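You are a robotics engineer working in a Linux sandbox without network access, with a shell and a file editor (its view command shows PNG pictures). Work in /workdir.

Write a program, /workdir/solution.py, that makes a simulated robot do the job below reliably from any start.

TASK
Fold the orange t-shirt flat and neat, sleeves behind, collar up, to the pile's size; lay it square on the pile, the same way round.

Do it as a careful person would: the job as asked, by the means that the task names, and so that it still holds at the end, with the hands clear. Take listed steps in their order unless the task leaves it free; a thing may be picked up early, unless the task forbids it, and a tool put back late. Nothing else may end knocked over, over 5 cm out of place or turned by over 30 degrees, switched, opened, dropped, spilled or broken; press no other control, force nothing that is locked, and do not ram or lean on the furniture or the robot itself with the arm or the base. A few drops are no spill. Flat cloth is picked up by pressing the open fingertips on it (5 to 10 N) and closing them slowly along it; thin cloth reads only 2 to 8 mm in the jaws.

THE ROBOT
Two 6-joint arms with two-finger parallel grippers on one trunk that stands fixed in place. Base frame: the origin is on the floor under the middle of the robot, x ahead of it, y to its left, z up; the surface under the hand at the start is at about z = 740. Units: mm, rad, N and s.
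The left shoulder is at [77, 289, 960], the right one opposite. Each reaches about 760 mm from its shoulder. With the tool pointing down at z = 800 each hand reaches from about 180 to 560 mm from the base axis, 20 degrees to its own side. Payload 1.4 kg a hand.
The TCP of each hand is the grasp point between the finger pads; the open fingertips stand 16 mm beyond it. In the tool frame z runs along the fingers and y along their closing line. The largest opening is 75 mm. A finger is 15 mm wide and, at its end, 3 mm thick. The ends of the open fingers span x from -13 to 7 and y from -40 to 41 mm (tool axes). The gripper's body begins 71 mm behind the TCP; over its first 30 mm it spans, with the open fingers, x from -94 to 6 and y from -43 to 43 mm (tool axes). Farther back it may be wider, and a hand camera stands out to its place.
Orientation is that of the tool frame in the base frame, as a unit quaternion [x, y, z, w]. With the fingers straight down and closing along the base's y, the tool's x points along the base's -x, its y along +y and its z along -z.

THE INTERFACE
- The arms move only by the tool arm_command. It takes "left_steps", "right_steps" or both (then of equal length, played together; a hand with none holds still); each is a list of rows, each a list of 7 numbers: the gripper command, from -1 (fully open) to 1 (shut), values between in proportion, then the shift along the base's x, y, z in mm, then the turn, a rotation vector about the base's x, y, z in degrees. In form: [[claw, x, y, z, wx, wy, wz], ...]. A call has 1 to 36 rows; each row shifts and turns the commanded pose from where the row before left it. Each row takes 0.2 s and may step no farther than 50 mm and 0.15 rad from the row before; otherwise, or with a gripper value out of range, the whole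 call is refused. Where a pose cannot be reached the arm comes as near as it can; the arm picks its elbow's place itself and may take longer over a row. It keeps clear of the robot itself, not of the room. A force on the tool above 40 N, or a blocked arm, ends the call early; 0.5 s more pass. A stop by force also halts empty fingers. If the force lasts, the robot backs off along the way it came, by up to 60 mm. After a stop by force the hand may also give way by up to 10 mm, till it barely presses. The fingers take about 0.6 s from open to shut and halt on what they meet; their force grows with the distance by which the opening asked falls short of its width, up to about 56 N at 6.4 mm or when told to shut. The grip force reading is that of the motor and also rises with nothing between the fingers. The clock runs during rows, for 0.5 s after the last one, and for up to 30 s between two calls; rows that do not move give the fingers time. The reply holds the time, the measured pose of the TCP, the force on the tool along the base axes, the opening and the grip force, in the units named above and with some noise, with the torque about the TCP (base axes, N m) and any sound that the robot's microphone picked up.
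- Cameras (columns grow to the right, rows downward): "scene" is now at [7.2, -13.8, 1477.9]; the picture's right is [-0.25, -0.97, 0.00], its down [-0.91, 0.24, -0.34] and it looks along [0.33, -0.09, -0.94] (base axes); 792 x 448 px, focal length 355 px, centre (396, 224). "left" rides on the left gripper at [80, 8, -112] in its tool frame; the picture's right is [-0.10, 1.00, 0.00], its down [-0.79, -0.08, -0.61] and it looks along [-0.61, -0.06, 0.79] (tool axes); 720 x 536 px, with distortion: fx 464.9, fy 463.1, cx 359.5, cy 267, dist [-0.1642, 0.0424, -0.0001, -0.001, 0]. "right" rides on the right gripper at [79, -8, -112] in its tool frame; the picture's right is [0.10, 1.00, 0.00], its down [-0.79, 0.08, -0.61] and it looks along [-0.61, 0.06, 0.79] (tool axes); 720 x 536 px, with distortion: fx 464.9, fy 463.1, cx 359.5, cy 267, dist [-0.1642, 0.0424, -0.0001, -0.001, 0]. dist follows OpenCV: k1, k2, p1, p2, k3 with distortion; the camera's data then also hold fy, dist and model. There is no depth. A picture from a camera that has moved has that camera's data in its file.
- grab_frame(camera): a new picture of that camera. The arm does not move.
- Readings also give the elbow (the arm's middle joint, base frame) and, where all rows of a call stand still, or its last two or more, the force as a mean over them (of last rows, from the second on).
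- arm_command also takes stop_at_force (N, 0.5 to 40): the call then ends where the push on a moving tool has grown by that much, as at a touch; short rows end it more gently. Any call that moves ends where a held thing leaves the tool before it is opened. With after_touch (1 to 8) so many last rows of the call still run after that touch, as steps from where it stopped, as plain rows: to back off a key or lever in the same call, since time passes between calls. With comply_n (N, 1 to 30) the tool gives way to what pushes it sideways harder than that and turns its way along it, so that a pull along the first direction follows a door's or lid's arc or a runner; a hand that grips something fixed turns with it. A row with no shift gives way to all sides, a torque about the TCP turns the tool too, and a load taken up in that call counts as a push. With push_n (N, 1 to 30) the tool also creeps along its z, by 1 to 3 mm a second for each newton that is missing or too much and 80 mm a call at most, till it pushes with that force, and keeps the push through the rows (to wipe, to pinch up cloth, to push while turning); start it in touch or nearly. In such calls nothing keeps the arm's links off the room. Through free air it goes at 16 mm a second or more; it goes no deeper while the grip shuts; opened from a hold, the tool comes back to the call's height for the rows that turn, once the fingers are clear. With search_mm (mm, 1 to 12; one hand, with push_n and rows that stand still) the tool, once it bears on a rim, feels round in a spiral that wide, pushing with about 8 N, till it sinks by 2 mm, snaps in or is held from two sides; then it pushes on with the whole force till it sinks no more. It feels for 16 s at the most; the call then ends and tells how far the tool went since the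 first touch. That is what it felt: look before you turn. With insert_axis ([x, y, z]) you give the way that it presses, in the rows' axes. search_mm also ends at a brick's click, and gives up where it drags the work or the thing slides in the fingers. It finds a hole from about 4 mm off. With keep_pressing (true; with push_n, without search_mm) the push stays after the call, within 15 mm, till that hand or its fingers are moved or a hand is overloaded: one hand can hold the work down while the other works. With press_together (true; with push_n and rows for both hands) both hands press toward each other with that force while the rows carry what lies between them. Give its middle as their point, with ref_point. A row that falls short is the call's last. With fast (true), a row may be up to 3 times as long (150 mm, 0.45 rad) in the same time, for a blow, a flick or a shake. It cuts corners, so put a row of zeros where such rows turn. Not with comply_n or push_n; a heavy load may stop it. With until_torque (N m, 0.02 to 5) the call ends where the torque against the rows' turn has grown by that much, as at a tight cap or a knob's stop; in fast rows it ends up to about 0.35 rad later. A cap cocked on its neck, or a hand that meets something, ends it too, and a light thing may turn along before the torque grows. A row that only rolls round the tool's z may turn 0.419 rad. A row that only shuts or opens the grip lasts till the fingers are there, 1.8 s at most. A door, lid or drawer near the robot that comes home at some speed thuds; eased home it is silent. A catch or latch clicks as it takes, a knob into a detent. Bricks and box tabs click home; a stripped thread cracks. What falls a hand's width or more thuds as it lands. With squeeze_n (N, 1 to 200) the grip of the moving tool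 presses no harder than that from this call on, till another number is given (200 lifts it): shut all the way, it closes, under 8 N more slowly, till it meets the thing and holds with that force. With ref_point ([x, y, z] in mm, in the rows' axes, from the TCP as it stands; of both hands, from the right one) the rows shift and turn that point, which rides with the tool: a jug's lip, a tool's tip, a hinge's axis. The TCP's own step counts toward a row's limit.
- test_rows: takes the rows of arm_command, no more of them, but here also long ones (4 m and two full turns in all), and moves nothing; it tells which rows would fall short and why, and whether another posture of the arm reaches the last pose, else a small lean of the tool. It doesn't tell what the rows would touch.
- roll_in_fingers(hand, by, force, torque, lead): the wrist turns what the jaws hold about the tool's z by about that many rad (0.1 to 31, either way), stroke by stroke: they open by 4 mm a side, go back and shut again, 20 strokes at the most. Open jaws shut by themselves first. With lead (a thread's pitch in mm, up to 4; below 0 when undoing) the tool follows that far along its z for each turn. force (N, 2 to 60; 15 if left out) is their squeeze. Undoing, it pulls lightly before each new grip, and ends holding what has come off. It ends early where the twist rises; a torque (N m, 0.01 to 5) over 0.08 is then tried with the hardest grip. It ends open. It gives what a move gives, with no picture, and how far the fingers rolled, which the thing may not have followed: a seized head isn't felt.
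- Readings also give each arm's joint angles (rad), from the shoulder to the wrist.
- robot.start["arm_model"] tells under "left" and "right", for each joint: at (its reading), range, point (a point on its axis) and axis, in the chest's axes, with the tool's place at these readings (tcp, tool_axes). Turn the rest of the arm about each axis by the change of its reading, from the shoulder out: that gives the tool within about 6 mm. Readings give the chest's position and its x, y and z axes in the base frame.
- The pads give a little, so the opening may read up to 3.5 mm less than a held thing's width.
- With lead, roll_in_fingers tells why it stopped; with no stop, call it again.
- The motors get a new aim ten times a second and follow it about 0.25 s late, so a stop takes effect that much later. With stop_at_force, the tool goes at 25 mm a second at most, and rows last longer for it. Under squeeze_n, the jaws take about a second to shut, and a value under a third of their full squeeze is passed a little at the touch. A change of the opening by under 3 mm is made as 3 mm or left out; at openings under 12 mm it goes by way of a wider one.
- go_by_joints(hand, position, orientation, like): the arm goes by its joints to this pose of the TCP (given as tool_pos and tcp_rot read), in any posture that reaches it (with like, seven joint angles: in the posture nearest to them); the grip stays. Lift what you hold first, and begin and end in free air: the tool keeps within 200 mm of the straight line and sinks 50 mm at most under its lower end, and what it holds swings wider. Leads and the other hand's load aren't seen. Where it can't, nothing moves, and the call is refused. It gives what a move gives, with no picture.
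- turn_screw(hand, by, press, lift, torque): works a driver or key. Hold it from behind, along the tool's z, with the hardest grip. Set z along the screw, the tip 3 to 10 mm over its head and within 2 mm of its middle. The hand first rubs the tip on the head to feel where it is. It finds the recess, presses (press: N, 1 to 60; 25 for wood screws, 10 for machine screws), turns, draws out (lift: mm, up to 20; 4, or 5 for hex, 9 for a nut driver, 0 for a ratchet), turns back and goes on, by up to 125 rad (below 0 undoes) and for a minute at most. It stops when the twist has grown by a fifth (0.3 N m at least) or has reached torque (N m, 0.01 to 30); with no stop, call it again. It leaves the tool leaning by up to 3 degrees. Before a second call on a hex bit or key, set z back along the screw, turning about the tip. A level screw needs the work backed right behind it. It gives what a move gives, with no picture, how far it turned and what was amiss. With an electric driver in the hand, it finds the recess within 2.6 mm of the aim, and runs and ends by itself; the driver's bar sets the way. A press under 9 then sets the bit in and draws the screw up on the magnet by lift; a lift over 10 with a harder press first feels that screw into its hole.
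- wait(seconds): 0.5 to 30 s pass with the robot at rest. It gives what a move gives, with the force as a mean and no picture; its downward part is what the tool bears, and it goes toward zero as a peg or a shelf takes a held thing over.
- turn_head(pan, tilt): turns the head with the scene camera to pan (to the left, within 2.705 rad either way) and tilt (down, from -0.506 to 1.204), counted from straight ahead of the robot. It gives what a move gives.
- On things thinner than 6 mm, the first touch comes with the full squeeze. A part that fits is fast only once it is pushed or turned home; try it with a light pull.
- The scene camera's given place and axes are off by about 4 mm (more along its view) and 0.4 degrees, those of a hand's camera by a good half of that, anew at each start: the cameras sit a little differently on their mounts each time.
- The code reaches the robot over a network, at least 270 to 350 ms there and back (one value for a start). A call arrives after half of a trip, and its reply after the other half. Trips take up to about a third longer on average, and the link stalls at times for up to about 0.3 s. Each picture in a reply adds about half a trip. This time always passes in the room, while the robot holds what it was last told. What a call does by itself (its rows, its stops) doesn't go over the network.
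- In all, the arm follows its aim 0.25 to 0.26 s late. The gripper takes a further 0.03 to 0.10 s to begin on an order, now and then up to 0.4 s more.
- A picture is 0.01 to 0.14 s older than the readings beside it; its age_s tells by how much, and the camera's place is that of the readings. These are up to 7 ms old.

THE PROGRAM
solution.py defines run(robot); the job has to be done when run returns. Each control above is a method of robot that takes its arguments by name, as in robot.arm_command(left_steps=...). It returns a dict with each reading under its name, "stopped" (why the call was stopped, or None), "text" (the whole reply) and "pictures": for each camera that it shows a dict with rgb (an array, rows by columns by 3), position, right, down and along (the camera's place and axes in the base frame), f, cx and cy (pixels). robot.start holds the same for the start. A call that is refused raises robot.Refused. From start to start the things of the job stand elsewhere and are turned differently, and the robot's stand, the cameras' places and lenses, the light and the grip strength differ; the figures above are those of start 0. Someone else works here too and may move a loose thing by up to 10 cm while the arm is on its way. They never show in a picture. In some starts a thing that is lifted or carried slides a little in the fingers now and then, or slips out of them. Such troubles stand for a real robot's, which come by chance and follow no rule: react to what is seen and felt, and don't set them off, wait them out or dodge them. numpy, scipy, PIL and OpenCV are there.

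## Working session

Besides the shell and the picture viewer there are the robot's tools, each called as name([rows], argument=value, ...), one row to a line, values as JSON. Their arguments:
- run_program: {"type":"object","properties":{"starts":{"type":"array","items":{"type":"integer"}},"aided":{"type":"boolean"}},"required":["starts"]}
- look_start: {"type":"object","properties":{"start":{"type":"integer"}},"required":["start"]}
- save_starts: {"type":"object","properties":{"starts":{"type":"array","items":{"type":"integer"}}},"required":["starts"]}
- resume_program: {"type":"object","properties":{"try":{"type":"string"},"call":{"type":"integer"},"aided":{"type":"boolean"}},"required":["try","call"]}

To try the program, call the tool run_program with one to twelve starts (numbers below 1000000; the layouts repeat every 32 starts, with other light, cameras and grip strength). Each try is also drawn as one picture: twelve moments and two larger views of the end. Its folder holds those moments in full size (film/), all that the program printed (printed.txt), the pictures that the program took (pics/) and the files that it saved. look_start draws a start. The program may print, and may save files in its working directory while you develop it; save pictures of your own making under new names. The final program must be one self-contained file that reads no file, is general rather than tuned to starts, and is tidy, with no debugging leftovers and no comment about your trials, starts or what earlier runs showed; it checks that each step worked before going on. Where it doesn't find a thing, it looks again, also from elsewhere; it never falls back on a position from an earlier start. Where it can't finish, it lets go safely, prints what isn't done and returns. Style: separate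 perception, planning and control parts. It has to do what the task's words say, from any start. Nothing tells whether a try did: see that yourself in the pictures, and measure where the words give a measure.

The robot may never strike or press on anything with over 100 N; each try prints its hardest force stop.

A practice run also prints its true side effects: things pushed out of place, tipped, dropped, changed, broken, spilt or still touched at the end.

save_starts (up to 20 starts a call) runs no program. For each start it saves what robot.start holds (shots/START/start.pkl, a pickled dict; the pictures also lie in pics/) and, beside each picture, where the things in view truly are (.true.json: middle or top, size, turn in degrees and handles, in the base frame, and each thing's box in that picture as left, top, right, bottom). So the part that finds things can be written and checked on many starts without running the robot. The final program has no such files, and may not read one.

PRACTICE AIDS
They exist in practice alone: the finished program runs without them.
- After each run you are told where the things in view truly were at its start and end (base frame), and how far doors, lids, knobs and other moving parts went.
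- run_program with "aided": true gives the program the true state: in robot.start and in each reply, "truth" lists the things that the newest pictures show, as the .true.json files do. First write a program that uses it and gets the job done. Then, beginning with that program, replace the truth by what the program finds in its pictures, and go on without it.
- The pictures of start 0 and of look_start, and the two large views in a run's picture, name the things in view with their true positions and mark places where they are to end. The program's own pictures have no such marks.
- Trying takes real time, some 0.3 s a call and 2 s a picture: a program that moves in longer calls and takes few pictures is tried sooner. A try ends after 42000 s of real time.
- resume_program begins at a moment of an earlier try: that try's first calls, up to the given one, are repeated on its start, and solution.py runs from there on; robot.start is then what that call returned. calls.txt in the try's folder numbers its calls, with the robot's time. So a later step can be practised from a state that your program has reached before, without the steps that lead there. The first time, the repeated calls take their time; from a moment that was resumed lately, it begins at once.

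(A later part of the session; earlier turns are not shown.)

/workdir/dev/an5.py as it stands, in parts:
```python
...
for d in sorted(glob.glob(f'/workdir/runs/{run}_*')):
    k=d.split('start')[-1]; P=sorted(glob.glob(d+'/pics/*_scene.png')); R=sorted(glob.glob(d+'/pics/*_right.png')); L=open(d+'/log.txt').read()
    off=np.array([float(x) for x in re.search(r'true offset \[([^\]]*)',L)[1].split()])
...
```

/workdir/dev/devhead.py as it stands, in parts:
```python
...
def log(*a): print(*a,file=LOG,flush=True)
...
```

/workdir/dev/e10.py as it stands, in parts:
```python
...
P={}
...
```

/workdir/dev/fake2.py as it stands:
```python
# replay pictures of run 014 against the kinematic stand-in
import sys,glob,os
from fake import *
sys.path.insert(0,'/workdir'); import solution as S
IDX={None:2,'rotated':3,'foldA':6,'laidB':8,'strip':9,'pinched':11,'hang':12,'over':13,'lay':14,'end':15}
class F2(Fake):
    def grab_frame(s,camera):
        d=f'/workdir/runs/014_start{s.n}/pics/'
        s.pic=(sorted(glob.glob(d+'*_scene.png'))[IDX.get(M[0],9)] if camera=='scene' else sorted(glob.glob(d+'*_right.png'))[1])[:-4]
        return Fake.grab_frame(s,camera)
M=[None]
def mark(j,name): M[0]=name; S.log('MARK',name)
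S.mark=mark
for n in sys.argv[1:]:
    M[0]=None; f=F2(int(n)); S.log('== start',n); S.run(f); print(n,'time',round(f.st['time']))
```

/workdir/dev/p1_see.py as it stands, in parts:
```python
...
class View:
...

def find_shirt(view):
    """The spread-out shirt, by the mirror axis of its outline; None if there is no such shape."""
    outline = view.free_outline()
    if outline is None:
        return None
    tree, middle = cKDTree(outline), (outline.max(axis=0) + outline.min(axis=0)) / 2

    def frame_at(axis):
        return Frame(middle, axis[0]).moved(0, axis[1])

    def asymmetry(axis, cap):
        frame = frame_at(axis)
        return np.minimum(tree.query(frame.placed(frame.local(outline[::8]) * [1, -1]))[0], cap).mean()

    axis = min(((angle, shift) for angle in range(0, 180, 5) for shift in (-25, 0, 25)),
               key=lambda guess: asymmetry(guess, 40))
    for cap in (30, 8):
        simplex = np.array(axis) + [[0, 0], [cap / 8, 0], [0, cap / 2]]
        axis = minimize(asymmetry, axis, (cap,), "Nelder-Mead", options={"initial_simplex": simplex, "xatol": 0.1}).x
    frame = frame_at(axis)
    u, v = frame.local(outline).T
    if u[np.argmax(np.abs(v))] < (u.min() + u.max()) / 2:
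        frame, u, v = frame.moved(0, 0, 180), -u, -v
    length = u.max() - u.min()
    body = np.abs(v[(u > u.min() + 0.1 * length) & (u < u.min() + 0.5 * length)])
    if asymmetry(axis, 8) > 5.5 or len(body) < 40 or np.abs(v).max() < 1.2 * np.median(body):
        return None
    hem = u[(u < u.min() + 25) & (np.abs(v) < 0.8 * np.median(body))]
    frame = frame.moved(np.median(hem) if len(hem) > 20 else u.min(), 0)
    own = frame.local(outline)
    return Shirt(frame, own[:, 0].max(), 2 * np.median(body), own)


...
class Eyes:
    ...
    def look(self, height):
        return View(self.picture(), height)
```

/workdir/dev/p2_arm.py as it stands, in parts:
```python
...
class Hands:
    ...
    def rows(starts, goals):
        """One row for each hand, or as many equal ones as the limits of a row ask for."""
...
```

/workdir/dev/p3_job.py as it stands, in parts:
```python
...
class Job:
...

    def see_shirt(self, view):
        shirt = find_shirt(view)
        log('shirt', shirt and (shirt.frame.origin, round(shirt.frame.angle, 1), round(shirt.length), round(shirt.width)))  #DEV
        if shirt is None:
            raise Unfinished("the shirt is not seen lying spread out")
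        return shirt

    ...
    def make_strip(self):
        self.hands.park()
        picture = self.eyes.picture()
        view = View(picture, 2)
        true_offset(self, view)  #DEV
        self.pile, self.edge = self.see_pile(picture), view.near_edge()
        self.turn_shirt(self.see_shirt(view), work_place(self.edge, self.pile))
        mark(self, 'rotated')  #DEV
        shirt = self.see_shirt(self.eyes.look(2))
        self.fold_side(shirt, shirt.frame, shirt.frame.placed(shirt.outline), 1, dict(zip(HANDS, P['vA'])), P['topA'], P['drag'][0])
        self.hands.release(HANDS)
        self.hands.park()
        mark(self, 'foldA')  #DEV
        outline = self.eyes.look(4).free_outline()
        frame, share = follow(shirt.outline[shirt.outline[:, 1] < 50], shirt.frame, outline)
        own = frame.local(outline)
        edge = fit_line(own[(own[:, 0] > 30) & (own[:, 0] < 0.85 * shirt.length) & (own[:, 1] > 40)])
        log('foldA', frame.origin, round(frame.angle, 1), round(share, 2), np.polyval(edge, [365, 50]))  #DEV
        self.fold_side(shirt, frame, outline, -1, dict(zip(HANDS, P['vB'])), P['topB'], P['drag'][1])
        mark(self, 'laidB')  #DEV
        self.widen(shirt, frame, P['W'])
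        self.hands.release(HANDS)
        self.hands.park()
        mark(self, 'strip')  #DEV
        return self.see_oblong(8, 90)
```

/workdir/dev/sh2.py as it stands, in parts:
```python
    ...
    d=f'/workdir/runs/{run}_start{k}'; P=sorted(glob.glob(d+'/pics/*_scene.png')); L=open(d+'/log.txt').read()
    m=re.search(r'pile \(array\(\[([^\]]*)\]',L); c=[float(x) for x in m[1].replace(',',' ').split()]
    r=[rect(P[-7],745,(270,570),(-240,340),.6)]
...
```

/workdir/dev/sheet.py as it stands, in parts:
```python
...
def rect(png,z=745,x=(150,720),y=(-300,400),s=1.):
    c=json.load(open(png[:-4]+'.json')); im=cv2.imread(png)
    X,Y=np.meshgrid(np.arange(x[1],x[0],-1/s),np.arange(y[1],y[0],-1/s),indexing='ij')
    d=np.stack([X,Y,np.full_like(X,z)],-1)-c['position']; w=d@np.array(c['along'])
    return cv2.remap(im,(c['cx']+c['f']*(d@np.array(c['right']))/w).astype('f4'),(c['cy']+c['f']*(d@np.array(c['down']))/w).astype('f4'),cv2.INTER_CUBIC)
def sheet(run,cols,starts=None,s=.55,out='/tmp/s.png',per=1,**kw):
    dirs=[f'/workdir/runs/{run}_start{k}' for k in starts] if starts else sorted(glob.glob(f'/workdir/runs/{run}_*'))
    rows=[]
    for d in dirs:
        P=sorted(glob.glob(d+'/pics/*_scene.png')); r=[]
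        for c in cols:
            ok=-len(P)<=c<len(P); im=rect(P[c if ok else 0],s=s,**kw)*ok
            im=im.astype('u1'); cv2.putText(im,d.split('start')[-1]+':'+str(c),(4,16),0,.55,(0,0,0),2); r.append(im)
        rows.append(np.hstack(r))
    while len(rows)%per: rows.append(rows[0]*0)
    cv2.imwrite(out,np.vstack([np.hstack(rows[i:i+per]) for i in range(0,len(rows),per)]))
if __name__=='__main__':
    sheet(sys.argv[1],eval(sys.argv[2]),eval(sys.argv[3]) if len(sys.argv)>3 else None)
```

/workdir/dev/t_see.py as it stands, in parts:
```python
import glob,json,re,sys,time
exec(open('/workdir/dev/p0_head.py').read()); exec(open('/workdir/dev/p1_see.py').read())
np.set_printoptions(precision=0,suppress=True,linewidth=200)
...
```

View /tmp/a.png

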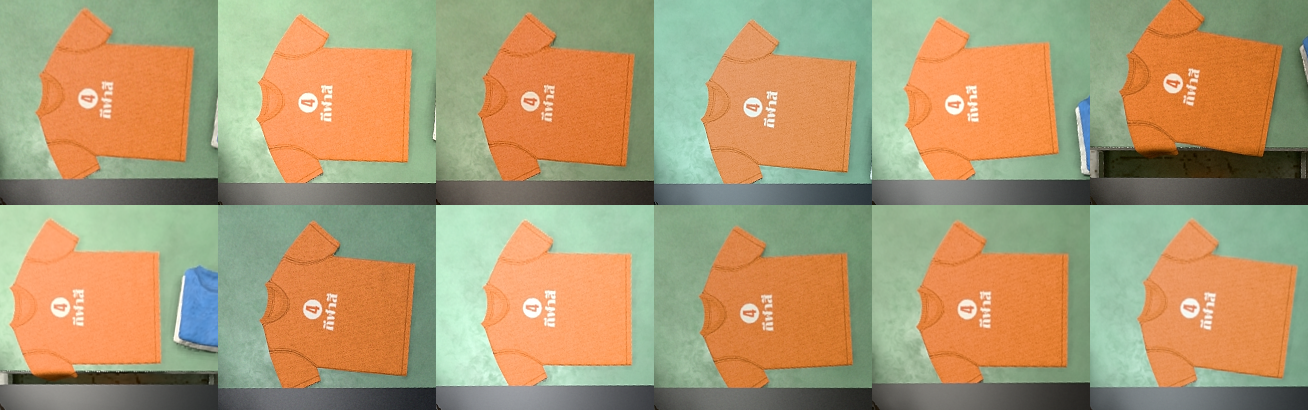

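```bash
cd /workdir/dev; python - <<'E'
s=open('p1_see.py').read()
s=s.replace('def find_shirt(view):','def find_shirt(view, angles=range(0, 180, 5)):').replace('for angle in range(0, 180, 5) for shift in (-25, 0, 25))','for angle in angles for shift in (-30, -15, 0, 15, 30))').replace('asymmetry(axis, 8) > 5.5','asymmetry(axis, 8) > 6.0')
open('p1_see.py','w').write(s)
s=open('p3_job.py').read()
s=s.replace('def see_shirt(self, view):\n        shirt = find_shirt(view)','def see_shirt(self, view, *angles):\n        shirt = find_shirt(view, *angles)').replace('self.see_shirt(self.eyes.look(2))','self.see_shirt(self.eyes.look(2), range(60, 121, 5))')
s=s.replace("P['topA'], P['drag'][0])","P['topA'],\n                       float(np.clip(shirt.frame(0, 70)[0] - self.edge - 25, 22, P['drag'][0])))")
open('p3_job.py','w').write(s)
E
cat p0_head.py p1_see.py p2_arm.py p3_job.py devhead.py e10.py > ../solution.py; python fake2.py 11 3 19 | head; grep -E "^(==|shirt)" log.txt
```

```text
11 time 97
3 time 97
19 time 96
== start 11
shirt (array([357.,  75., 740.]), np.float64(8.5), 455, 335)
shirt (array([ 418., -156.,  740.]), np.float64(78.9), 450, 337)
== start 3
shirt (array([309.,  99., 740.]), np.float64(-2.4), 449, 332)
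shirt (array([418., -89., 740.]), np.float64(90.0), 440, 334)
== start 19
shirt (array([192.,   6., 740.]), np.float64(0.4), 429, 333)
shirt (array([ 374., -207.,  740.]), np.float64(81.7), 445, 333)
```

run_program(starts=[29,24,13,6,22,11,3,4,8,25,1,19], aided=true)

```text
start 29: the program ran to its end; ended at 100 s after 51 calls; force stops 0; side effects: none; picture: runs/015_start29/film.png
truly, at the start (base frame, mm): orange t-shirt middle [436.0, 47.0, 742.0], its own corners (two of the hem, then the upper outer ends) [[200.0, 207.0, 742.0], [210.0, -126.0, 742.0], [558.0, -202.0, 743.0], [544.0, 303.0, 743.0]], the middle of its top edge [639.0, 53.0, 742.0], 100% lying open; folded blue t-shirt middle [373.0, -344.0, 771.0], turned -98.0 degrees; folded white t-shirt middle [371.0, -346.0, 750.0], turned -101.0 degrees
truly, at the end (base frame, mm): orange t-shirt middle [355.0, -345.0, 796.0], its own corners (two of the hem, then the upper outer ends) [[472.0, -356.0, 796.0], [463.0, -386.0, 792.0], [390.0, -292.0, 803.0], [395.0, -359.0, 790.0]], the middle of its top edge [455.0, -349.0, 800.0], 24% lying open; folded blue t-shirt middle [372.0, -344.0, 771.0], turned -98.0 degrees; folded white t-shirt middle [371.0, -346.0, 750.0], turned -101.0 degrees
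truly, parts that move: washing machine start button slides from 0 (shut) to 2 (open) mm: -0 at the start, -0 to -0 on the way, -0 at the end

start 24: the program ran to its end; ended at 95 s after 44 calls; force stops 0; side effects: none; picture: runs/015_start24/film.png
truly, at the start (base frame, mm): orange t-shirt middle [471.0, 95.0, 742.0], its own corners (two of the hem, then the upper outer ends) [[231.0, 249.0, 742.0], [249.0, -84.0, 742.0], [599.0, -151.0, 743.0], [572.0, 353.0, 743.0]], the middle of its top edge [674.0, 106.0, 742.0], 100% lying open; folded blue t-shirt middle [413.0, -346.0, 771.0], turned -94.0 degrees; folded white t-shirt middle [411.0, -346.0, 750.0], turned -97.0 degrees
truly, at the end (base frame, mm): orange t-shirt middle [420.0, -344.0, 798.0], its own corners (two of the hem, then the upper outer ends) [[542.0, -347.0, 782.0], [523.0, -441.0, 782.0], [500.0, -324.0, 799.0], [510.0, -277.0, 787.0]], the middle of its top edge [509.0, -362.0, 818.0], 27% lying open; folded blue t-shirt middle [413.0, -346.0, 771.0], turned -94.0 degrees; folded white t-shirt middle [411.0, -346.0, 750.0], turned -97.0 degrees

start 13: the program ran to its end; ended at 92 s after 45 calls; force stops 0; side effects: none; picture: runs/015_start13/film.png
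truly, at the start (base frame, mm): orange t-shirt middle [438.0, -16.0, 742.0], its own corners (two of the hem, then the upper outer ends) [[211.0, 156.0, 742.0], [203.0, -177.0, 742.0], [547.0, -271.0, 743.0], [559.0, 233.0, 743.0]], the middle of its top edge [641.0, -21.0, 742.0], 100% lying open; folded blue t-shirt middle [293.0, -383.0, 771.0], turned -85.0 degrees; folded white t-shirt middle [294.0, -377.0, 750.0], turned -88.0 degrees
truly, at the end (base frame, mm): orange t-shirt middle [292.0, -379.0, 793.0], its own corners (two of the hem, then the upper outer ends) [[414.0, -325.0, 789.0], [388.0, -408.0, 794.0], [316.0, -328.0, 803.0], [370.0, -264.0, 743.0]], the middle of its top edge [380.0, -389.0, 788.0], 28% lying open; folded blue t-shirt middle [293.0, -383.0, 771.0], turned -85.0 degrees; folded white t-shirt middle [294.0, -377.0, 750.0], turned -88.0 degrees
truly, parts that move: washing machine start button slides from 0 (shut) to 2 (open) mm: -0 at the start, -0 to -0 on the way, -0 at the end

start 6: the program ran to its end; ended at 92 s after 45 calls; force stops 0; side effects: none; picture: runs/015_start6/film.png
truly, at the start (base frame, mm): orange t-shirt middle [462.0, 21.0, 742.0], its own corners (two of the hem, then the upper outer ends) [[221.0, 173.0, 742.0], [241.0, -159.0, 742.0], [592.0, -224.0, 743.0], [561.0, 280.0, 743.0]], the middle of its top edge [665.0, 33.0, 742.0], 100% lying open; folded blue t-shirt middle [299.0, -353.0, 771.0], turned -94.0 degrees; folded white t-shirt middle [297.0, -354.0, 750.0], turned -96.0 degrees
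truly, at the end (base frame, mm): orange t-shirt middle [301.0, -325.0, 791.0], its own corners (two of the hem, then the upper outer ends) [[419.0, -328.0, 783.0], [406.0, -380.0, 801.0], [324.0, -276.0, 789.0], [384.0, -219.0, 741.0]], the middle of its top edge [382.0, -312.0, 800.0], 27% lying open; folded blue t-shirt middle [299.0, -353.0, 771.0], turned -94.0 degrees; folded white t-shirt middle [297.0, -354.0, 750.0], turned -96.0 degrees
truly, parts that move: washing machine start button slides from 0 (shut) to 2 (open) mm: -0 at the start, -0 to -0 on the way, -0 at the end

start 22: the program ran to its end; ended at 102 s after 47 calls; force stops 0; side effects: none; picture: runs/015_start22/film.png
truly, at the start (base frame, mm): orange t-shirt middle [449.0, 69.0, 742.0], its own corners (two of the hem, then the upper outer ends) [[246.0, 269.0, 742.0], [195.0, -60.0, 742.0], [524.0, -198.0, 743.0], [601.0, 301.0, 743.0]], the middle of its top edge [650.0, 38.0, 742.0], 100% lying open; folded blue t-shirt middle [321.0, -323.0, 771.0], turned -84.0 degrees; folded white t-shirt middle [321.0, -316.0, 750.0], turned -87.0 degrees
truly, at the end (base frame, mm): orange t-shirt middle [346.0, -338.0, 802.0], its own corners (two of the hem, then the upper outer ends) [[411.0, -232.0, 794.0], [427.0, -323.0, 784.0], [445.0, -314.0, 763.0], [429.0, -278.0, 790.0]], the middle of its top edge [439.0, -340.0, 794.0], 24% lying open; folded blue t-shirt middle [321.0, -323.0, 771.0], turned -84.0 degrees; folded white t-shirt middle [321.0, -316.0, 750.0], turned -87.0 degrees

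start 11: the program ran to its end; ended at 27 s after 12 calls; force stops 0; side effects: none; picture: runs/015_start11/film.png
truly, at the start (base frame, mm): orange t-shirt middle [578.0, 107.0, 742.0], its own corners (two of the hem, then the upper outer ends) [[324.0, 236.0, 742.0], [374.0, -93.0, 742.0], [730.0, -125.0, 743.0], [654.0, 373.0, 743.0]], the middle of its top edge [779.0, 137.0, 742.0], 100% lying open; folded blue t-shirt middle [503.0, -341.0, 771.0], turned -77.0 degrees; folded white t-shirt middle [502.0, -332.0, 750.0], turned -80.0 degrees
truly, at the end (base frame, mm): orange t-shirt middle [554.0, 57.0, 742.0], its own corners (two of the hem, then the upper outer ends) [[283.0, -20.0, 742.0], [553.0, -213.0, 742.0], [807.0, -29.0, 742.0], [435.0, 307.0, 743.0]], the middle of its top edge [682.0, 207.0, 742.0], 100% lying open; folded white t-shirt middle [502.0, -332.0, 750.0], turned -80.0 degrees; folded blue t-shirt middle [503.0, -341.0, 771.0], turned -77.0 degrees
unfinished: the shirt's side could not be pinched up

start 3: the program ran to its end; ended at 95 s after 44 calls; force stops 0; side effects: none; picture: runs/015_start3/film.png
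truly, at the start (base frame, mm): orange t-shirt middle [537.0, 82.0, 742.0], its own corners (two of the hem, then the upper outer ends) [[313.0, 257.0, 742.0], [299.0, -75.0, 742.0], [642.0, -175.0, 743.0], [662.0, 329.0, 743.0]], the middle of its top edge [740.0, 73.0, 742.0], 100% lying open; folded blue t-shirt middle [407.0, -243.0, 771.0], turned -99.0 degrees; folded white t-shirt middle [405.0, -245.0, 750.0], turned -101.0 degrees
truly, at the end (base frame, mm): orange t-shirt middle [423.0, -229.0, 799.0], its own corners (two of the hem, then the upper outer ends) [[476.0, -235.0, 790.0], [506.0, -319.0, 790.0], [532.0, -277.0, 770.0], [504.0, -146.0, 743.0]], the middle of its top edge [495.0, -275.0, 797.0], 26% lying open; folded blue t-shirt middle [407.0, -243.0, 771.0], turned -99.0 degrees; folded white t-shirt middle [405.0, -245.0, 750.0], turned -101.0 degrees

start 4: the program ran to its end; ended at 95 s after 45 calls; force stops 0; side effects: none; picture: runs/015_start4/film.png
truly, at the start (base frame, mm): orange t-shirt middle [424.0, 20.0, 742.0], its own corners (two of the hem, then the upper outer ends) [[199.0, 194.0, 742.0], [187.0, -139.0, 742.0], [530.0, -237.0, 743.0], [548.0, 268.0, 743.0]], the middle of its top edge [627.0, 12.0, 742.0], 100% lying open; folded blue t-shirt middle [435.0, -399.0, 771.0], turned -93.0 degrees; folded white t-shirt middle [433.0, -399.0, 750.0], turned -95.0 degrees
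truly, at the end (base frame, mm): orange t-shirt middle [442.0, -396.0, 797.0], its own corners (two of the hem, then the upper outer ends) [[552.0, -360.0, 783.0], [546.0, -428.0, 784.0], [524.0, -376.0, 800.0], [533.0, -304.0, 769.0]], the middle of its top edge [532.0, -414.0, 794.0], 27% lying open; folded blue t-shirt middle [434.0, -399.0, 771.0], turned -93.0 degrees; folded white t-shirt middle [433.0, -399.0, 750.0], turned -95.0 degrees
truly, parts that move: washing machine start button slides from 0 (shut) to 2 (open) mm: -0 at the start, -0 to -0 on the way, -0 at the end

start 8: the program ran to its end; ended at 92 s after 44 calls; force stops 0; side effects: none; picture: runs/015_start8/film.png
truly, at the start (base frame, mm): orange t-shirt middle [496.0, -72.0, 742.0], its own corners (two of the hem, then the upper outer ends) [[284.0, 119.0, 742.0], [248.0, -212.0, 742.0], [582.0, -335.0, 743.0], [638.0, 166.0, 743.0]], the middle of its top edge [698.0, -94.0, 742.0], 100% lying open; folded blue t-shirt middle [443.0, -500.0, 771.0], turned -113.0 degrees; folded white t-shirt middle [441.0, -492.0, 750.0], turned -116.0 degrees
truly, at the end (base frame, mm): orange t-shirt middle [434.0, -507.0, 802.0], its own corners (two of the hem, then the upper outer ends) [[551.0, -526.0, 784.0], [509.0, -530.0, 783.0], [522.0, -521.0, 802.0], [422.0, -537.0, 812.0]], the middle of its top edge [522.0, -547.0, 798.0], 25% lying open; folded blue t-shirt middle [443.0, -500.0, 771.0], turned -113.0 degrees; folded white t-shirt middle [441.0, -492.0, 750.0], turned -116.0 degrees

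start 25: the program ran to its end; ended at 100 s after 47 calls; force stops 0; side effects: none; picture: runs/015_start25/film.png
truly, at the start (base frame, mm): orange t-shirt middle [434.0, 24.0, 742.0], its own corners (two of the hem, then the upper outer ends) [[230.0, 223.0, 742.0], [180.0, -106.0, 742.0], [510.0, -243.0, 743.0], [585.0, 256.0, 743.0]], the middle of its top edge [635.0, -7.0, 742.0], 100% lying open; folded blue t-shirt middle [324.0, -404.0, 771.0], turned -107.0 degrees; folded white t-shirt middle [322.0, -400.0, 750.0], turned -109.0 degrees
truly, at the end (base frame, mm): orange t-shirt middle [328.0, -415.0, 802.0], its own corners (two of the hem, then the upper outer ends) [[423.0, -381.0, 785.0], [384.0, -467.0, 783.0], [437.0, -428.0, 783.0], [405.0, -427.0, 783.0]], the middle of its top edge [415.0, -456.0, 786.0], 24% lying open; folded blue t-shirt middle [324.0, -404.0, 771.0], turned -107.0 degrees; folded white t-shirt middle [322.0, -400.0, 750.0], turned -109.0 degrees
truly, parts that move: washing machine start button slides from 0 (shut) to 2 (open) mm: -0 at the start, -0 to -0 on the way, -0 at the end

start 1: the program ran to its end; ended at 96 s after 46 calls; force stops 0; side effects: none; picture: runs/015_start1/film.png
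truly, at the start (base frame, mm): orange t-shirt middle [482.0, 81.0, 742.0], its own corners (two of the hem, then the upper outer ends) [[282.0, 284.0, 742.0], [226.0, -45.0, 742.0], [553.0, -187.0, 743.0], [637.0, 310.0, 743.0]], the middle of its top edge [682.0, 47.0, 742.0], 100% lying open; folded blue t-shirt middle [368.0, -380.0, 771.0], turned -91.0 degrees; folded white t-shirt middle [366.0, -378.0, 750.0], turned -94.0 degrees
truly, at the end (base frame, mm): orange t-shirt middle [374.0, -376.0, 797.0], its own corners (two of the hem, then the upper outer ends) [[471.0, -315.0, 786.0], [460.0, -424.0, 791.0], [448.0, -374.0, 787.0], [476.0, -297.0, 775.0]], the middle of its top edge [463.0, -406.0, 796.0], 28% lying open; folded blue t-shirt middle [368.0, -380.0, 771.0], turned -91.0 degrees; folded white t-shirt middle [366.0, -378.0, 750.0], turned -94.0 degrees

start 19: the program ran to its end; ended at 93 s after 45 calls; force stops 0; side effects: none; picture: runs/015_start19/film.png
truly, at the start (base frame, mm): orange t-shirt middle [404.0, 3.0, 742.0], its own corners (two of the hem, then the upper outer ends) [[172.0, 168.0, 742.0], [173.0, -165.0, 742.0], [520.0, -249.0, 743.0], [518.0, 256.0, 743.0]], the middle of its top edge [607.0, 4.0, 742.0], 100% lying open; folded blue t-shirt middle [302.0, -484.0, 771.0], turned -81.0 degrees; folded white t-shirt middle [302.0, -475.0, 750.0], turned -84.0 degrees
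truly, at the end (base frame, mm): orange t-shirt middle [376.0, -457.0, 794.0], its own corners (two of the hem, then the upper outer ends) [[408.0, -439.0, 742.0], [468.0, -512.0, 750.0], [435.0, -520.0, 753.0], [416.0, -368.0, 792.0]], the middle of its top edge [445.0, -447.0, 823.0], 26% lying open; folded blue t-shirt middle [286.0, -489.0, 771.0], turned -79.0 degrees; folded white t-shirt middle [293.0, -477.0, 750.0], turned -83.0 degrees
```

```bash
cd /workdir/dev; cat > sh3.py <<'E'
import sys,glob,re,ast
from sheet import *
def marks(L):
    M={}
    for n,i in re.findall(r'MARK (\w+) (\d+)',L): M.setdefault(n,[]).append(int(i))
    return M
if __name__=='__main__':
  run=sys.argv[1]; rows=[]
  for k in eval(sys.argv[2]):
    d=f'/workdir/runs/{run}_start{k}'; P=sorted(glob.glob(d+'/pics/*_scene.png')); L=open(d+'/log.txt').read(); M=marks(L)
    m=re.search(r'pile \(array\(\[([^\]]*)\]',L); c=[float(x) for x in m[1].replace(',',' ').split()]
    g=lambda n,j=0:P[min(M.get(n,[99])[j],len(P)-1)]
    r=[rect(g(n),745,(250,550),(-240,310),.6) for n in('foldA','laidB','strip')]
    im=cv2.imread(g('over')); r.append(cv2.resize(im[0:300,400:700],(180,180)))
    r.append(rect(P[-1],795,(c[0]-150,c[0]+150),(c[1]-150,c[1]+150),.6))
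    r=np.hstack([x[:180] for x in r]); cv2.putText(r,str(k),(4,16),0,.6,(0,0,0),2); rows.append(r)
  cv2.imwrite(sys.argv[3],np.vstack(rows))
E
python sh3.py 015 "[29,24,13,6,22,3]" /tmp/a.png; python sh3.py 015 "[4,8,25,1,19]" /tmp/b.png; for k in 29 24 13 6 22 11 3 4 8 25 1 19; do echo "== $k"; grep -E "^(bias)" ../runs/015_start$k/log.txt | tr '\n' ' '; echo;  grep -E "^(held)" ../runs/015_start$k/log.txt;  grep -E "^(foldA|oblong|half|got)" ../runs/015_start$k/log.txt | sed -E 's/array|np.float64//g; s/(\.[0-9])[0-9]+/\1/g' | tr '\n' ' '; grep "pinch<hang" ../runs/015_start$k/log.txt | sed 's/.*F\[/F[/' ; done
```

```text
== 29
bias [ -4. -10.   3.] 1.0 bias [ -5. -11.   3.] 0.99 bias [-6.  1.  2.] 1.0 
held [168. 154.] lines [162. 159.] A [59. 60.] hands [-85. -69.] gap -24
held [169. 153.] lines [168. 153.] A [49. 58.] hands [-95. -70.] gap -25
held [171. 154.] lines [168. 157.] A [39. 58.] hands [-106.  -70.] gap -26
held [170. 153.] lines [168. 156.] A [32. 57.] hands [-112.  -70.] gap -26
foldA [ 391. -190.  740.] 89.3 1.0 [87. 74.] oblong (([ 408., -183.,  740.]), 82.6, ([443., 165.,   2.,  10.])) half line W 163 mid 2 got 10.9 -3.7 F[ 4.  3. 10.] w8.0 g18.1
== 24
bias [ 0. -6. -1.] 1.0 bias [ 1. -2.  1.] 1.0 bias [ 6. -3.  1.] 0.97 bias [7. 1. 3.] 1.0 bias [10.  3.  1.] 1.0 
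held [190. 186.] lines [190. 185.] A [86. 98.] hands [-85. -69.] gap -19
foldA [ 374. -176.  740.] 90.4 1.0 [92. 88.] oblong (([ 366., -174.,  740.]), 87.6, ([440., 188.,   0.,   7.])) half line W 188 mid 1 got 6.4 -3.3 F[-2. -3.  8.] w5.3 g10.4
== 13
bias [-2. -4.  1.] 0.96 bias [ 1. -2.  3.] 1.0 bias [-1. -0. -2.] 1.0 
held [197. 163.] lines [191. 169.] A [97. 84.] hands [-87. -66.] gap -13
foldA [ 390. -191.  740.] 88.8 1.0 [100.  96.] oblong (([ 391., -194.,  740.]), 89.2, ([440., 184.,   5.,  12.])) half line W 184 mid -0 got 5.5 -2.9 F[-1. -1.  8.] w5.9 g10.4
== 6
bias [ 6. -0. -3.] 1.0 bias [ 1. 17.  3.] 1.0 bias [ 9. -1. -2.] 1.0 bias [ 7. 11.  3.] 1.0 bias [ 7. 17.  5.] 1.0 
held [179. 164.] lines [176. 166.] A [81. 78.] hands [-82. -70.] gap -16
foldA [ 360. -180.  740.] 88.8 1.0 [91. 85.] oblong (([ 363., -181.,  740.]), 87.8, ([435., 174.,   3.,   8.])) half line W 172 mid -0 got 13.1 -3.0 F[0. 0. 8.] w4.5 g9.1
== 22
bias [-4. -4. -1.] 1.0 bias [ 0. -3. -0.] 1.0 bias [ -4. -18.   4.] 1.0 
held [183. 170.] lines [191. 162.] A [87. 92.] hands [-85. -68.] gap -10
foldA [ 416. -146.  740.] 97.0 1.0 [97. 84.] oblong (([ 402., -149.,  740.]), 93.7, ([436., 176.,   5.,   9.])) half line W 176 mid -0 got 0.9 -2.4 F[-1. -1.  8.] w6.0 g6.9
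== 11
bias [  8. -19.   5.] 0.96 bias [-15.  13.  -0.] 1.0 
== 3
bias [-5. -5. -1.] 1.0 bias [-5. -3.  1.] 1.0 bias [-2. -5. -1.] 1.0 bias [ 1. -3. -0.] 1.0 
held [189. 169.] lines [186. 171.] A [86. 78.] hands [-82. -71.] gap -20
foldA [398. -82. 740.] 94.2 1.0 [85. 78.] oblong (([405., -81., 740.]), 93.8, ([436., 181.,   3.,  11.])) half line W 180 mid 0 got 15.9 -12.5 F[0. 1. 9.] w3.7 g49.5
== 4
bias [ 1. -7. -3.] 0.99 bias [ 3. -2. -5.] 1.0 bias [ 7. -7. -1.] 1.0 bias [15. -8. -5.] 1.0 bias [ 1. -8. -6.] 1.0 
held [206. 179.] lines [201. 183.] A [101.  88.] hands [-85. -71.] gap -20
foldA [ 374. -175.  740.] 87.1 0.8 [104.  86.] oblong (([ 376., -183.,  740.]), 87.0, ([439., 193.,   2.,  10.])) half line W 192 mid 1 got 11.2 -2.0 F[-2. -1.  9.] w7.4 g9.0
== 8
bias [-2. -3. -1.] 1.0 bias [-24.  -9.  -1.] 1.0 bias [ 2. -3.  0.] 1.0 bias [ 8. -8. -2.] 1.0 bias [  2. -11.  -3.] 1.0 
held [197. 202.] lines [193. 206.] A [ 88. 112.] hands [-90. -71.] gap -19
foldA [ 386. -186.  740.] 90.1 0.9 [ 95. 118.] oblong (([ 375., -188.,  740.]), 87.0, ([436., 201.,  -2.,  33.])) half line W 201 mid 0 got 9.3 -1.6 F[-2. -1.  8.] w5.4 g12.3
== 25
bias [-1.  9. -3.] 0.96 bias [ 2.  8. -2.] 0.99 bias [ 4. -7. -0.] 1.0 bias [  3. -10.  -0.] 1.0 
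held [187. 170.] lines [180. 176.] A [96. 98.] hands [-88. -68.] gap -3
foldA [ 392. -185.  740.] 94.5 1.0 [102.  89.] oblong (([ 376., -181.,  740.]), 92.2, ([432., 180.,   3.,  11.])) half line W 175 mid 2 got 7.7 -5.9 F[-0. -1. 10.] w7.3 g8.7
== 1
bias [-6. -3.  1.] 1.0 bias [-4. -3.  2.] 1.0 bias [-12.  -7.   2.] 1.0 
held [188. 155.] lines [182. 161.] A [81. 64.] hands [-85. -70.] gap -22
held [186. 166.] lines [188. 164.] A [79. 63.] hands [-86. -83.] gap -20
foldA [ 383. -200.  740.] 90.3 1.0 [92. 69.] oblong (([ 409., -200.,  740.]), 92.3, ([439., 179.,   2.,  10.])) half line W 178 mid 1 got 8.8 -3.6 F[-2. -1.  8.] w4.2 g13.2
== 19
bias [-3. -6. -2.] 1.0 bias [-0. -7. -2.] 1.0 bias [-2.  4. -3.] 1.0 
held [190. 159.] lines [185. 164.] A [90. 71.] hands [-83. -71.] gap -17
foldA [ 368. -203.  740.] 86.8 1.0 [95. 84.] oblong (([ 379., -207.,  740.]), 87.9, ([438., 176.,   5.,  13.])) half line W 176 mid 1 got 15.3 -5.3 F[-2. -0.  7.] w1.8 g58.7
```

View /tmp/a.png

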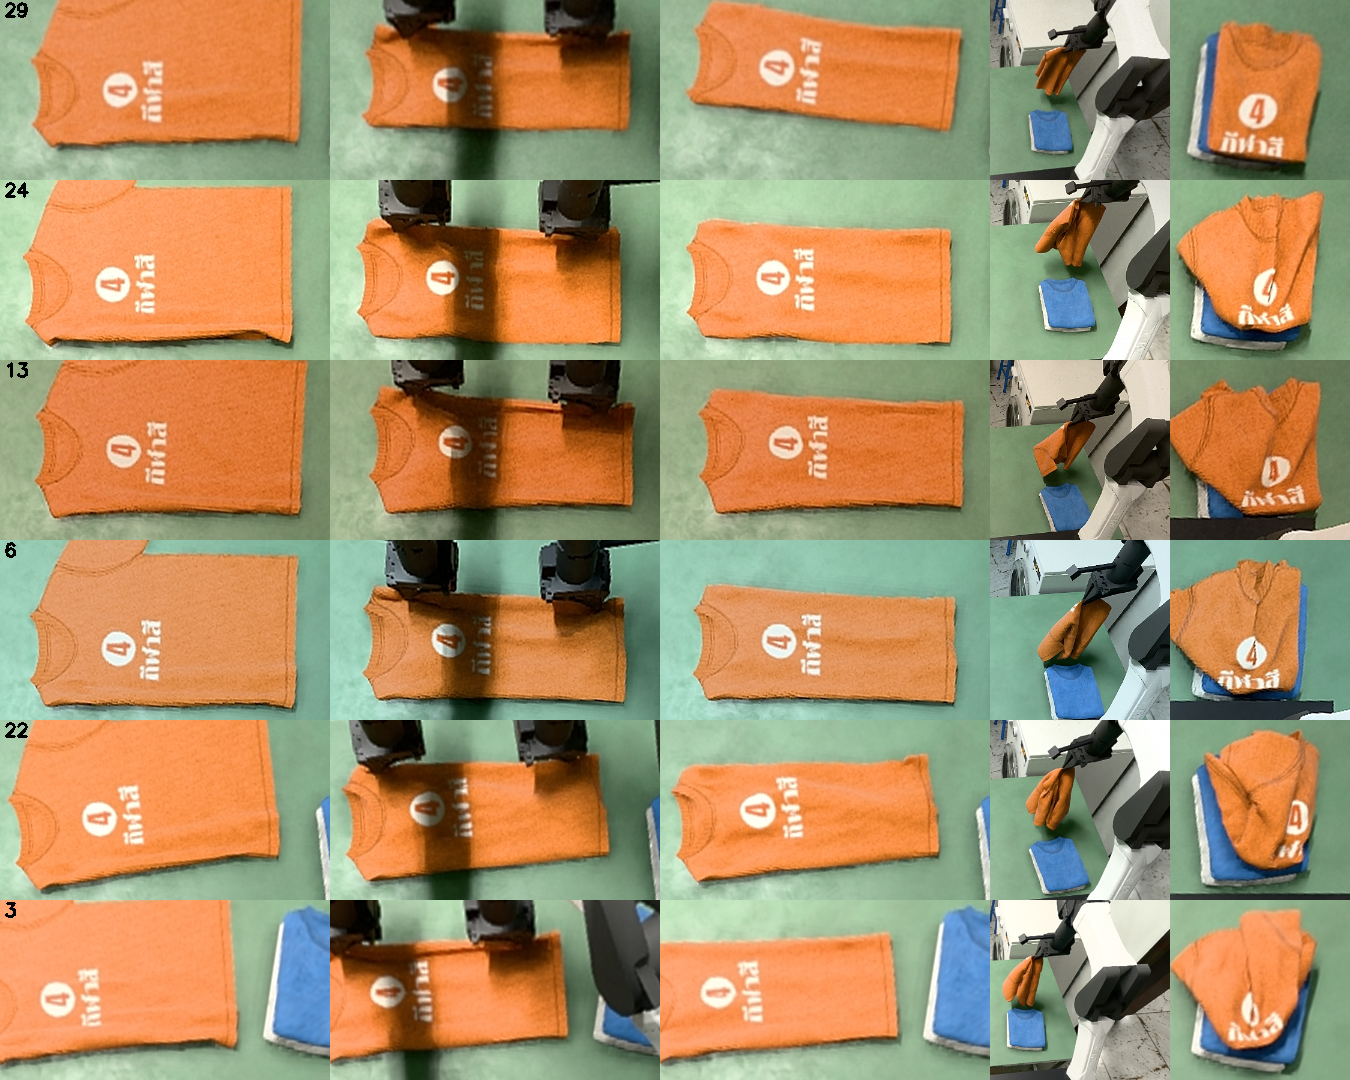

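View /tmp/b.png

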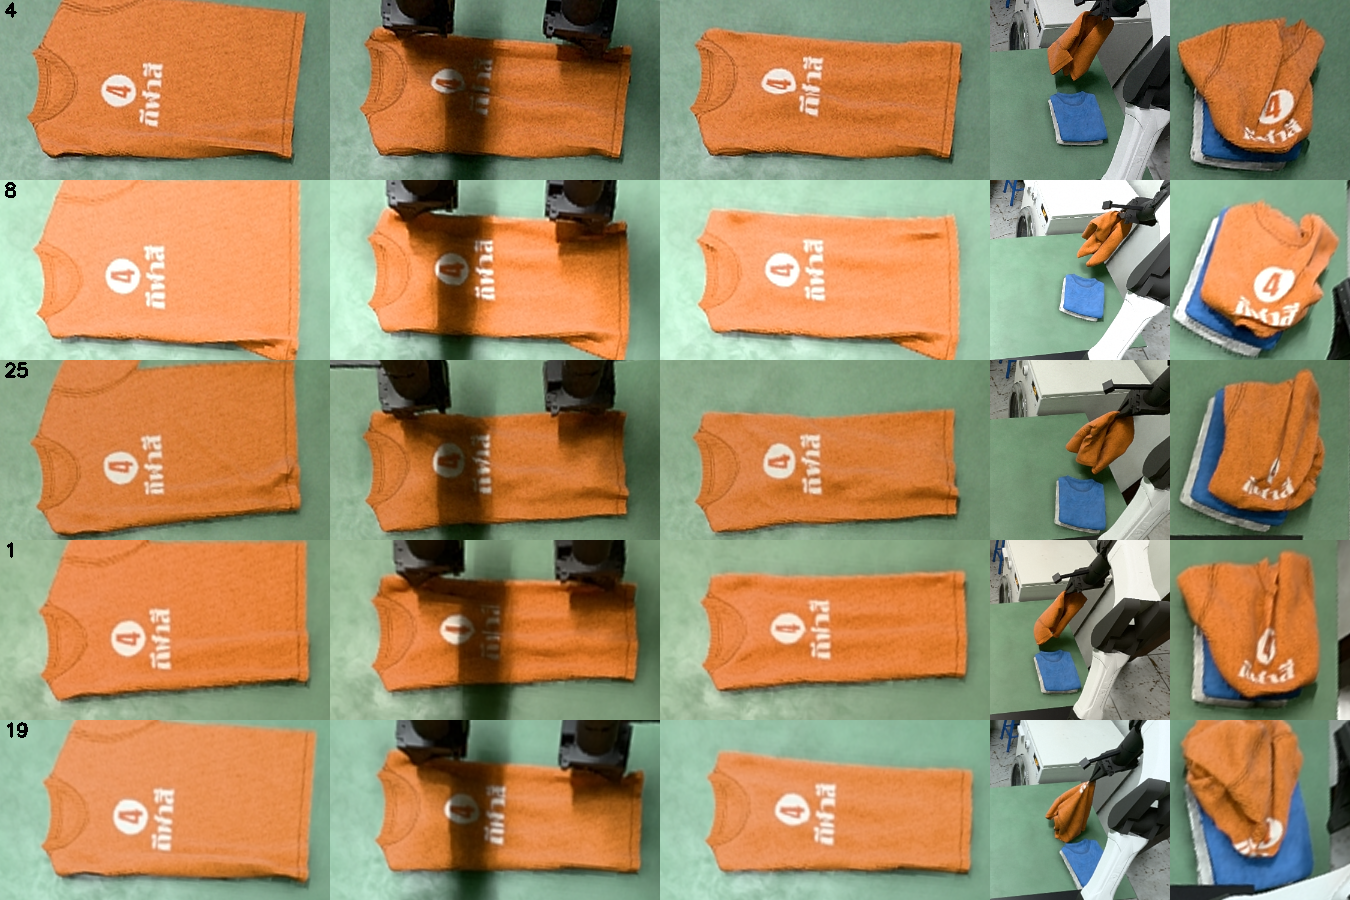

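```bash
cd /workdir/dev; sed -n 3,16p ../runs/015_start11/log.txt | cut -c1-260; python - <<'E'
import glob,cv2,numpy as np
rows=[]
for k in (29,13,8,19,24):
    P=sorted(glob.glob(f'/workdir/runs/015_start{k}/pics/*_left.png')+glob.glob(f'/workdir/runs/015_start{k}/pics/*_right.png'))[2:7]
    r=[]
    for p in P:
        im=cv2.imread(p)[:300]; cv2.line(im,(0,180),(720,180),(255,0,0),2); im=cv2.resize(im,(270,112)); cv2.putText(im,f'{k} '+p[-13:-4],(4,14),0,.45,(0,0,0),2); r.append(im)
    rows.append(np.hstack(r))
cv2.imwrite('/tmp/a.png',np.vstack(rows))
E
```

```text
snap scene 1 [{'centre': [578.0, 107.0, 742.0], 'top_z': 748.0, 'own_corners': [[324.0, 236.0, 742.0], [374.0, -93.0, 742.0], [730.0, -125.0, 743.0], [654.0, 373.0, 743.0]], 'neck': [779.0, 137.0, 742.0]}, {'centre': [503.0, -341.0, 771.0], 'yaw': -77.0}]
true offset [14.  3.  0.]
pile (array([ 507., -343.,  740.]), 12.8, array([217., 171.,   2.,   5.]))
shirt (array([357.,  75., 740.]), np.float64(8.5), 455, 335)
[31s t=9.0] hover<slide(13)  | l [602. 263. 763.] e[-3.  4.  3.] r[-0.  0. -0.] F[-11.   2.  -0.] w0.0 g40.4 | r [432. -22. 768.] e[ 4. -1.  8.] r[ 1. -1.  0.] F[-5. -3.  3.] w0.0 g40.1
[207s t=13.7] slide<turn_shirt(18)  | l [320.  86. 742.] e[34. -6. 12.] r[-1. -5.  1.] F[8. 0. 7.] w0.0 g39.9 | r [ 554. -115.  744.] e[-7. -0. 24.] r[ 0.  2. -1.] F[-9. -3.  9.] w0.0 g40.1
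[247s t=15.6] slide<turn_shirt(5)  | l [283.  98. 832.] e[-2.  5. -3.] r[1. 1. 0.] F[-2.  4. -2.] w0.0 g40.4 | r [ 560. -114.  824.] e[ -2.   1. -11.] r[ 0.  1. -0.] F[13.  5. -0.] w0.0 g40.0
[258s t=20.2] park<slide(18)  | l [281. 490. 900.] e[ 1.  0. -0.] r[0. 0. 0.] F[ 3. -0.  0.] w0.0 g40.8 | r [ 214. -488.  947.] e[-1.  2. -3.] r[-0.  0. -0.] F[ 1.  1. -1.] w0.0 g40.2
MARK rotated 2
snap scene 2 [{'centre': [554.0, 57.0, 742.0], 'top_z': 750.0, 'own_corners': [[283.0, -20.0, 742.0], [553.0, -213.0, 742.0], [807.0, -29.0, 742.0], [435.0, 307.0, 743.0]], 'neck': [682.0, 207.0, 742.0]}, {'centre': [503.0, -341.0, 771.0], 'yaw': -77.0}]
shirt (array([ 410., -108.,  740.]), np.float64(48.2), 444, 334)
[269s t=24.0] hover<sight(14)  | l [626. 249. 833.] e[-3.  4. 68.] r[-1. -3.  3.] F[-14.   3.  -2.] w44.6 g0.0 | r [322.  12. 826.] e[-3.  1. 61.] r[ 0. -0.  0.] F[-6. -9. -1.] w44.6 g0.0
   TEXT ['left hand out of reach, approached as far as the arm can: row 12 (row 12: joint 6 at its end (1 is at the shoulder); short by 7.0 mm and 0.035 rad)']
snap left 2 [{'centre': [554.0, 57.0, 742.0], 'top_z': 750.0, 'own_corners': [[283.0, -20.0, 742.0], [553.0, -213.0, 742.0], [807.0, -29.0, 742.0], [435.0, 307.0, 743.0]], 'neck': [682.0, 207.0, 742.0]}, {'centre': [503.0, -341.0, 771.0], 'yaw': -77.0}]
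```

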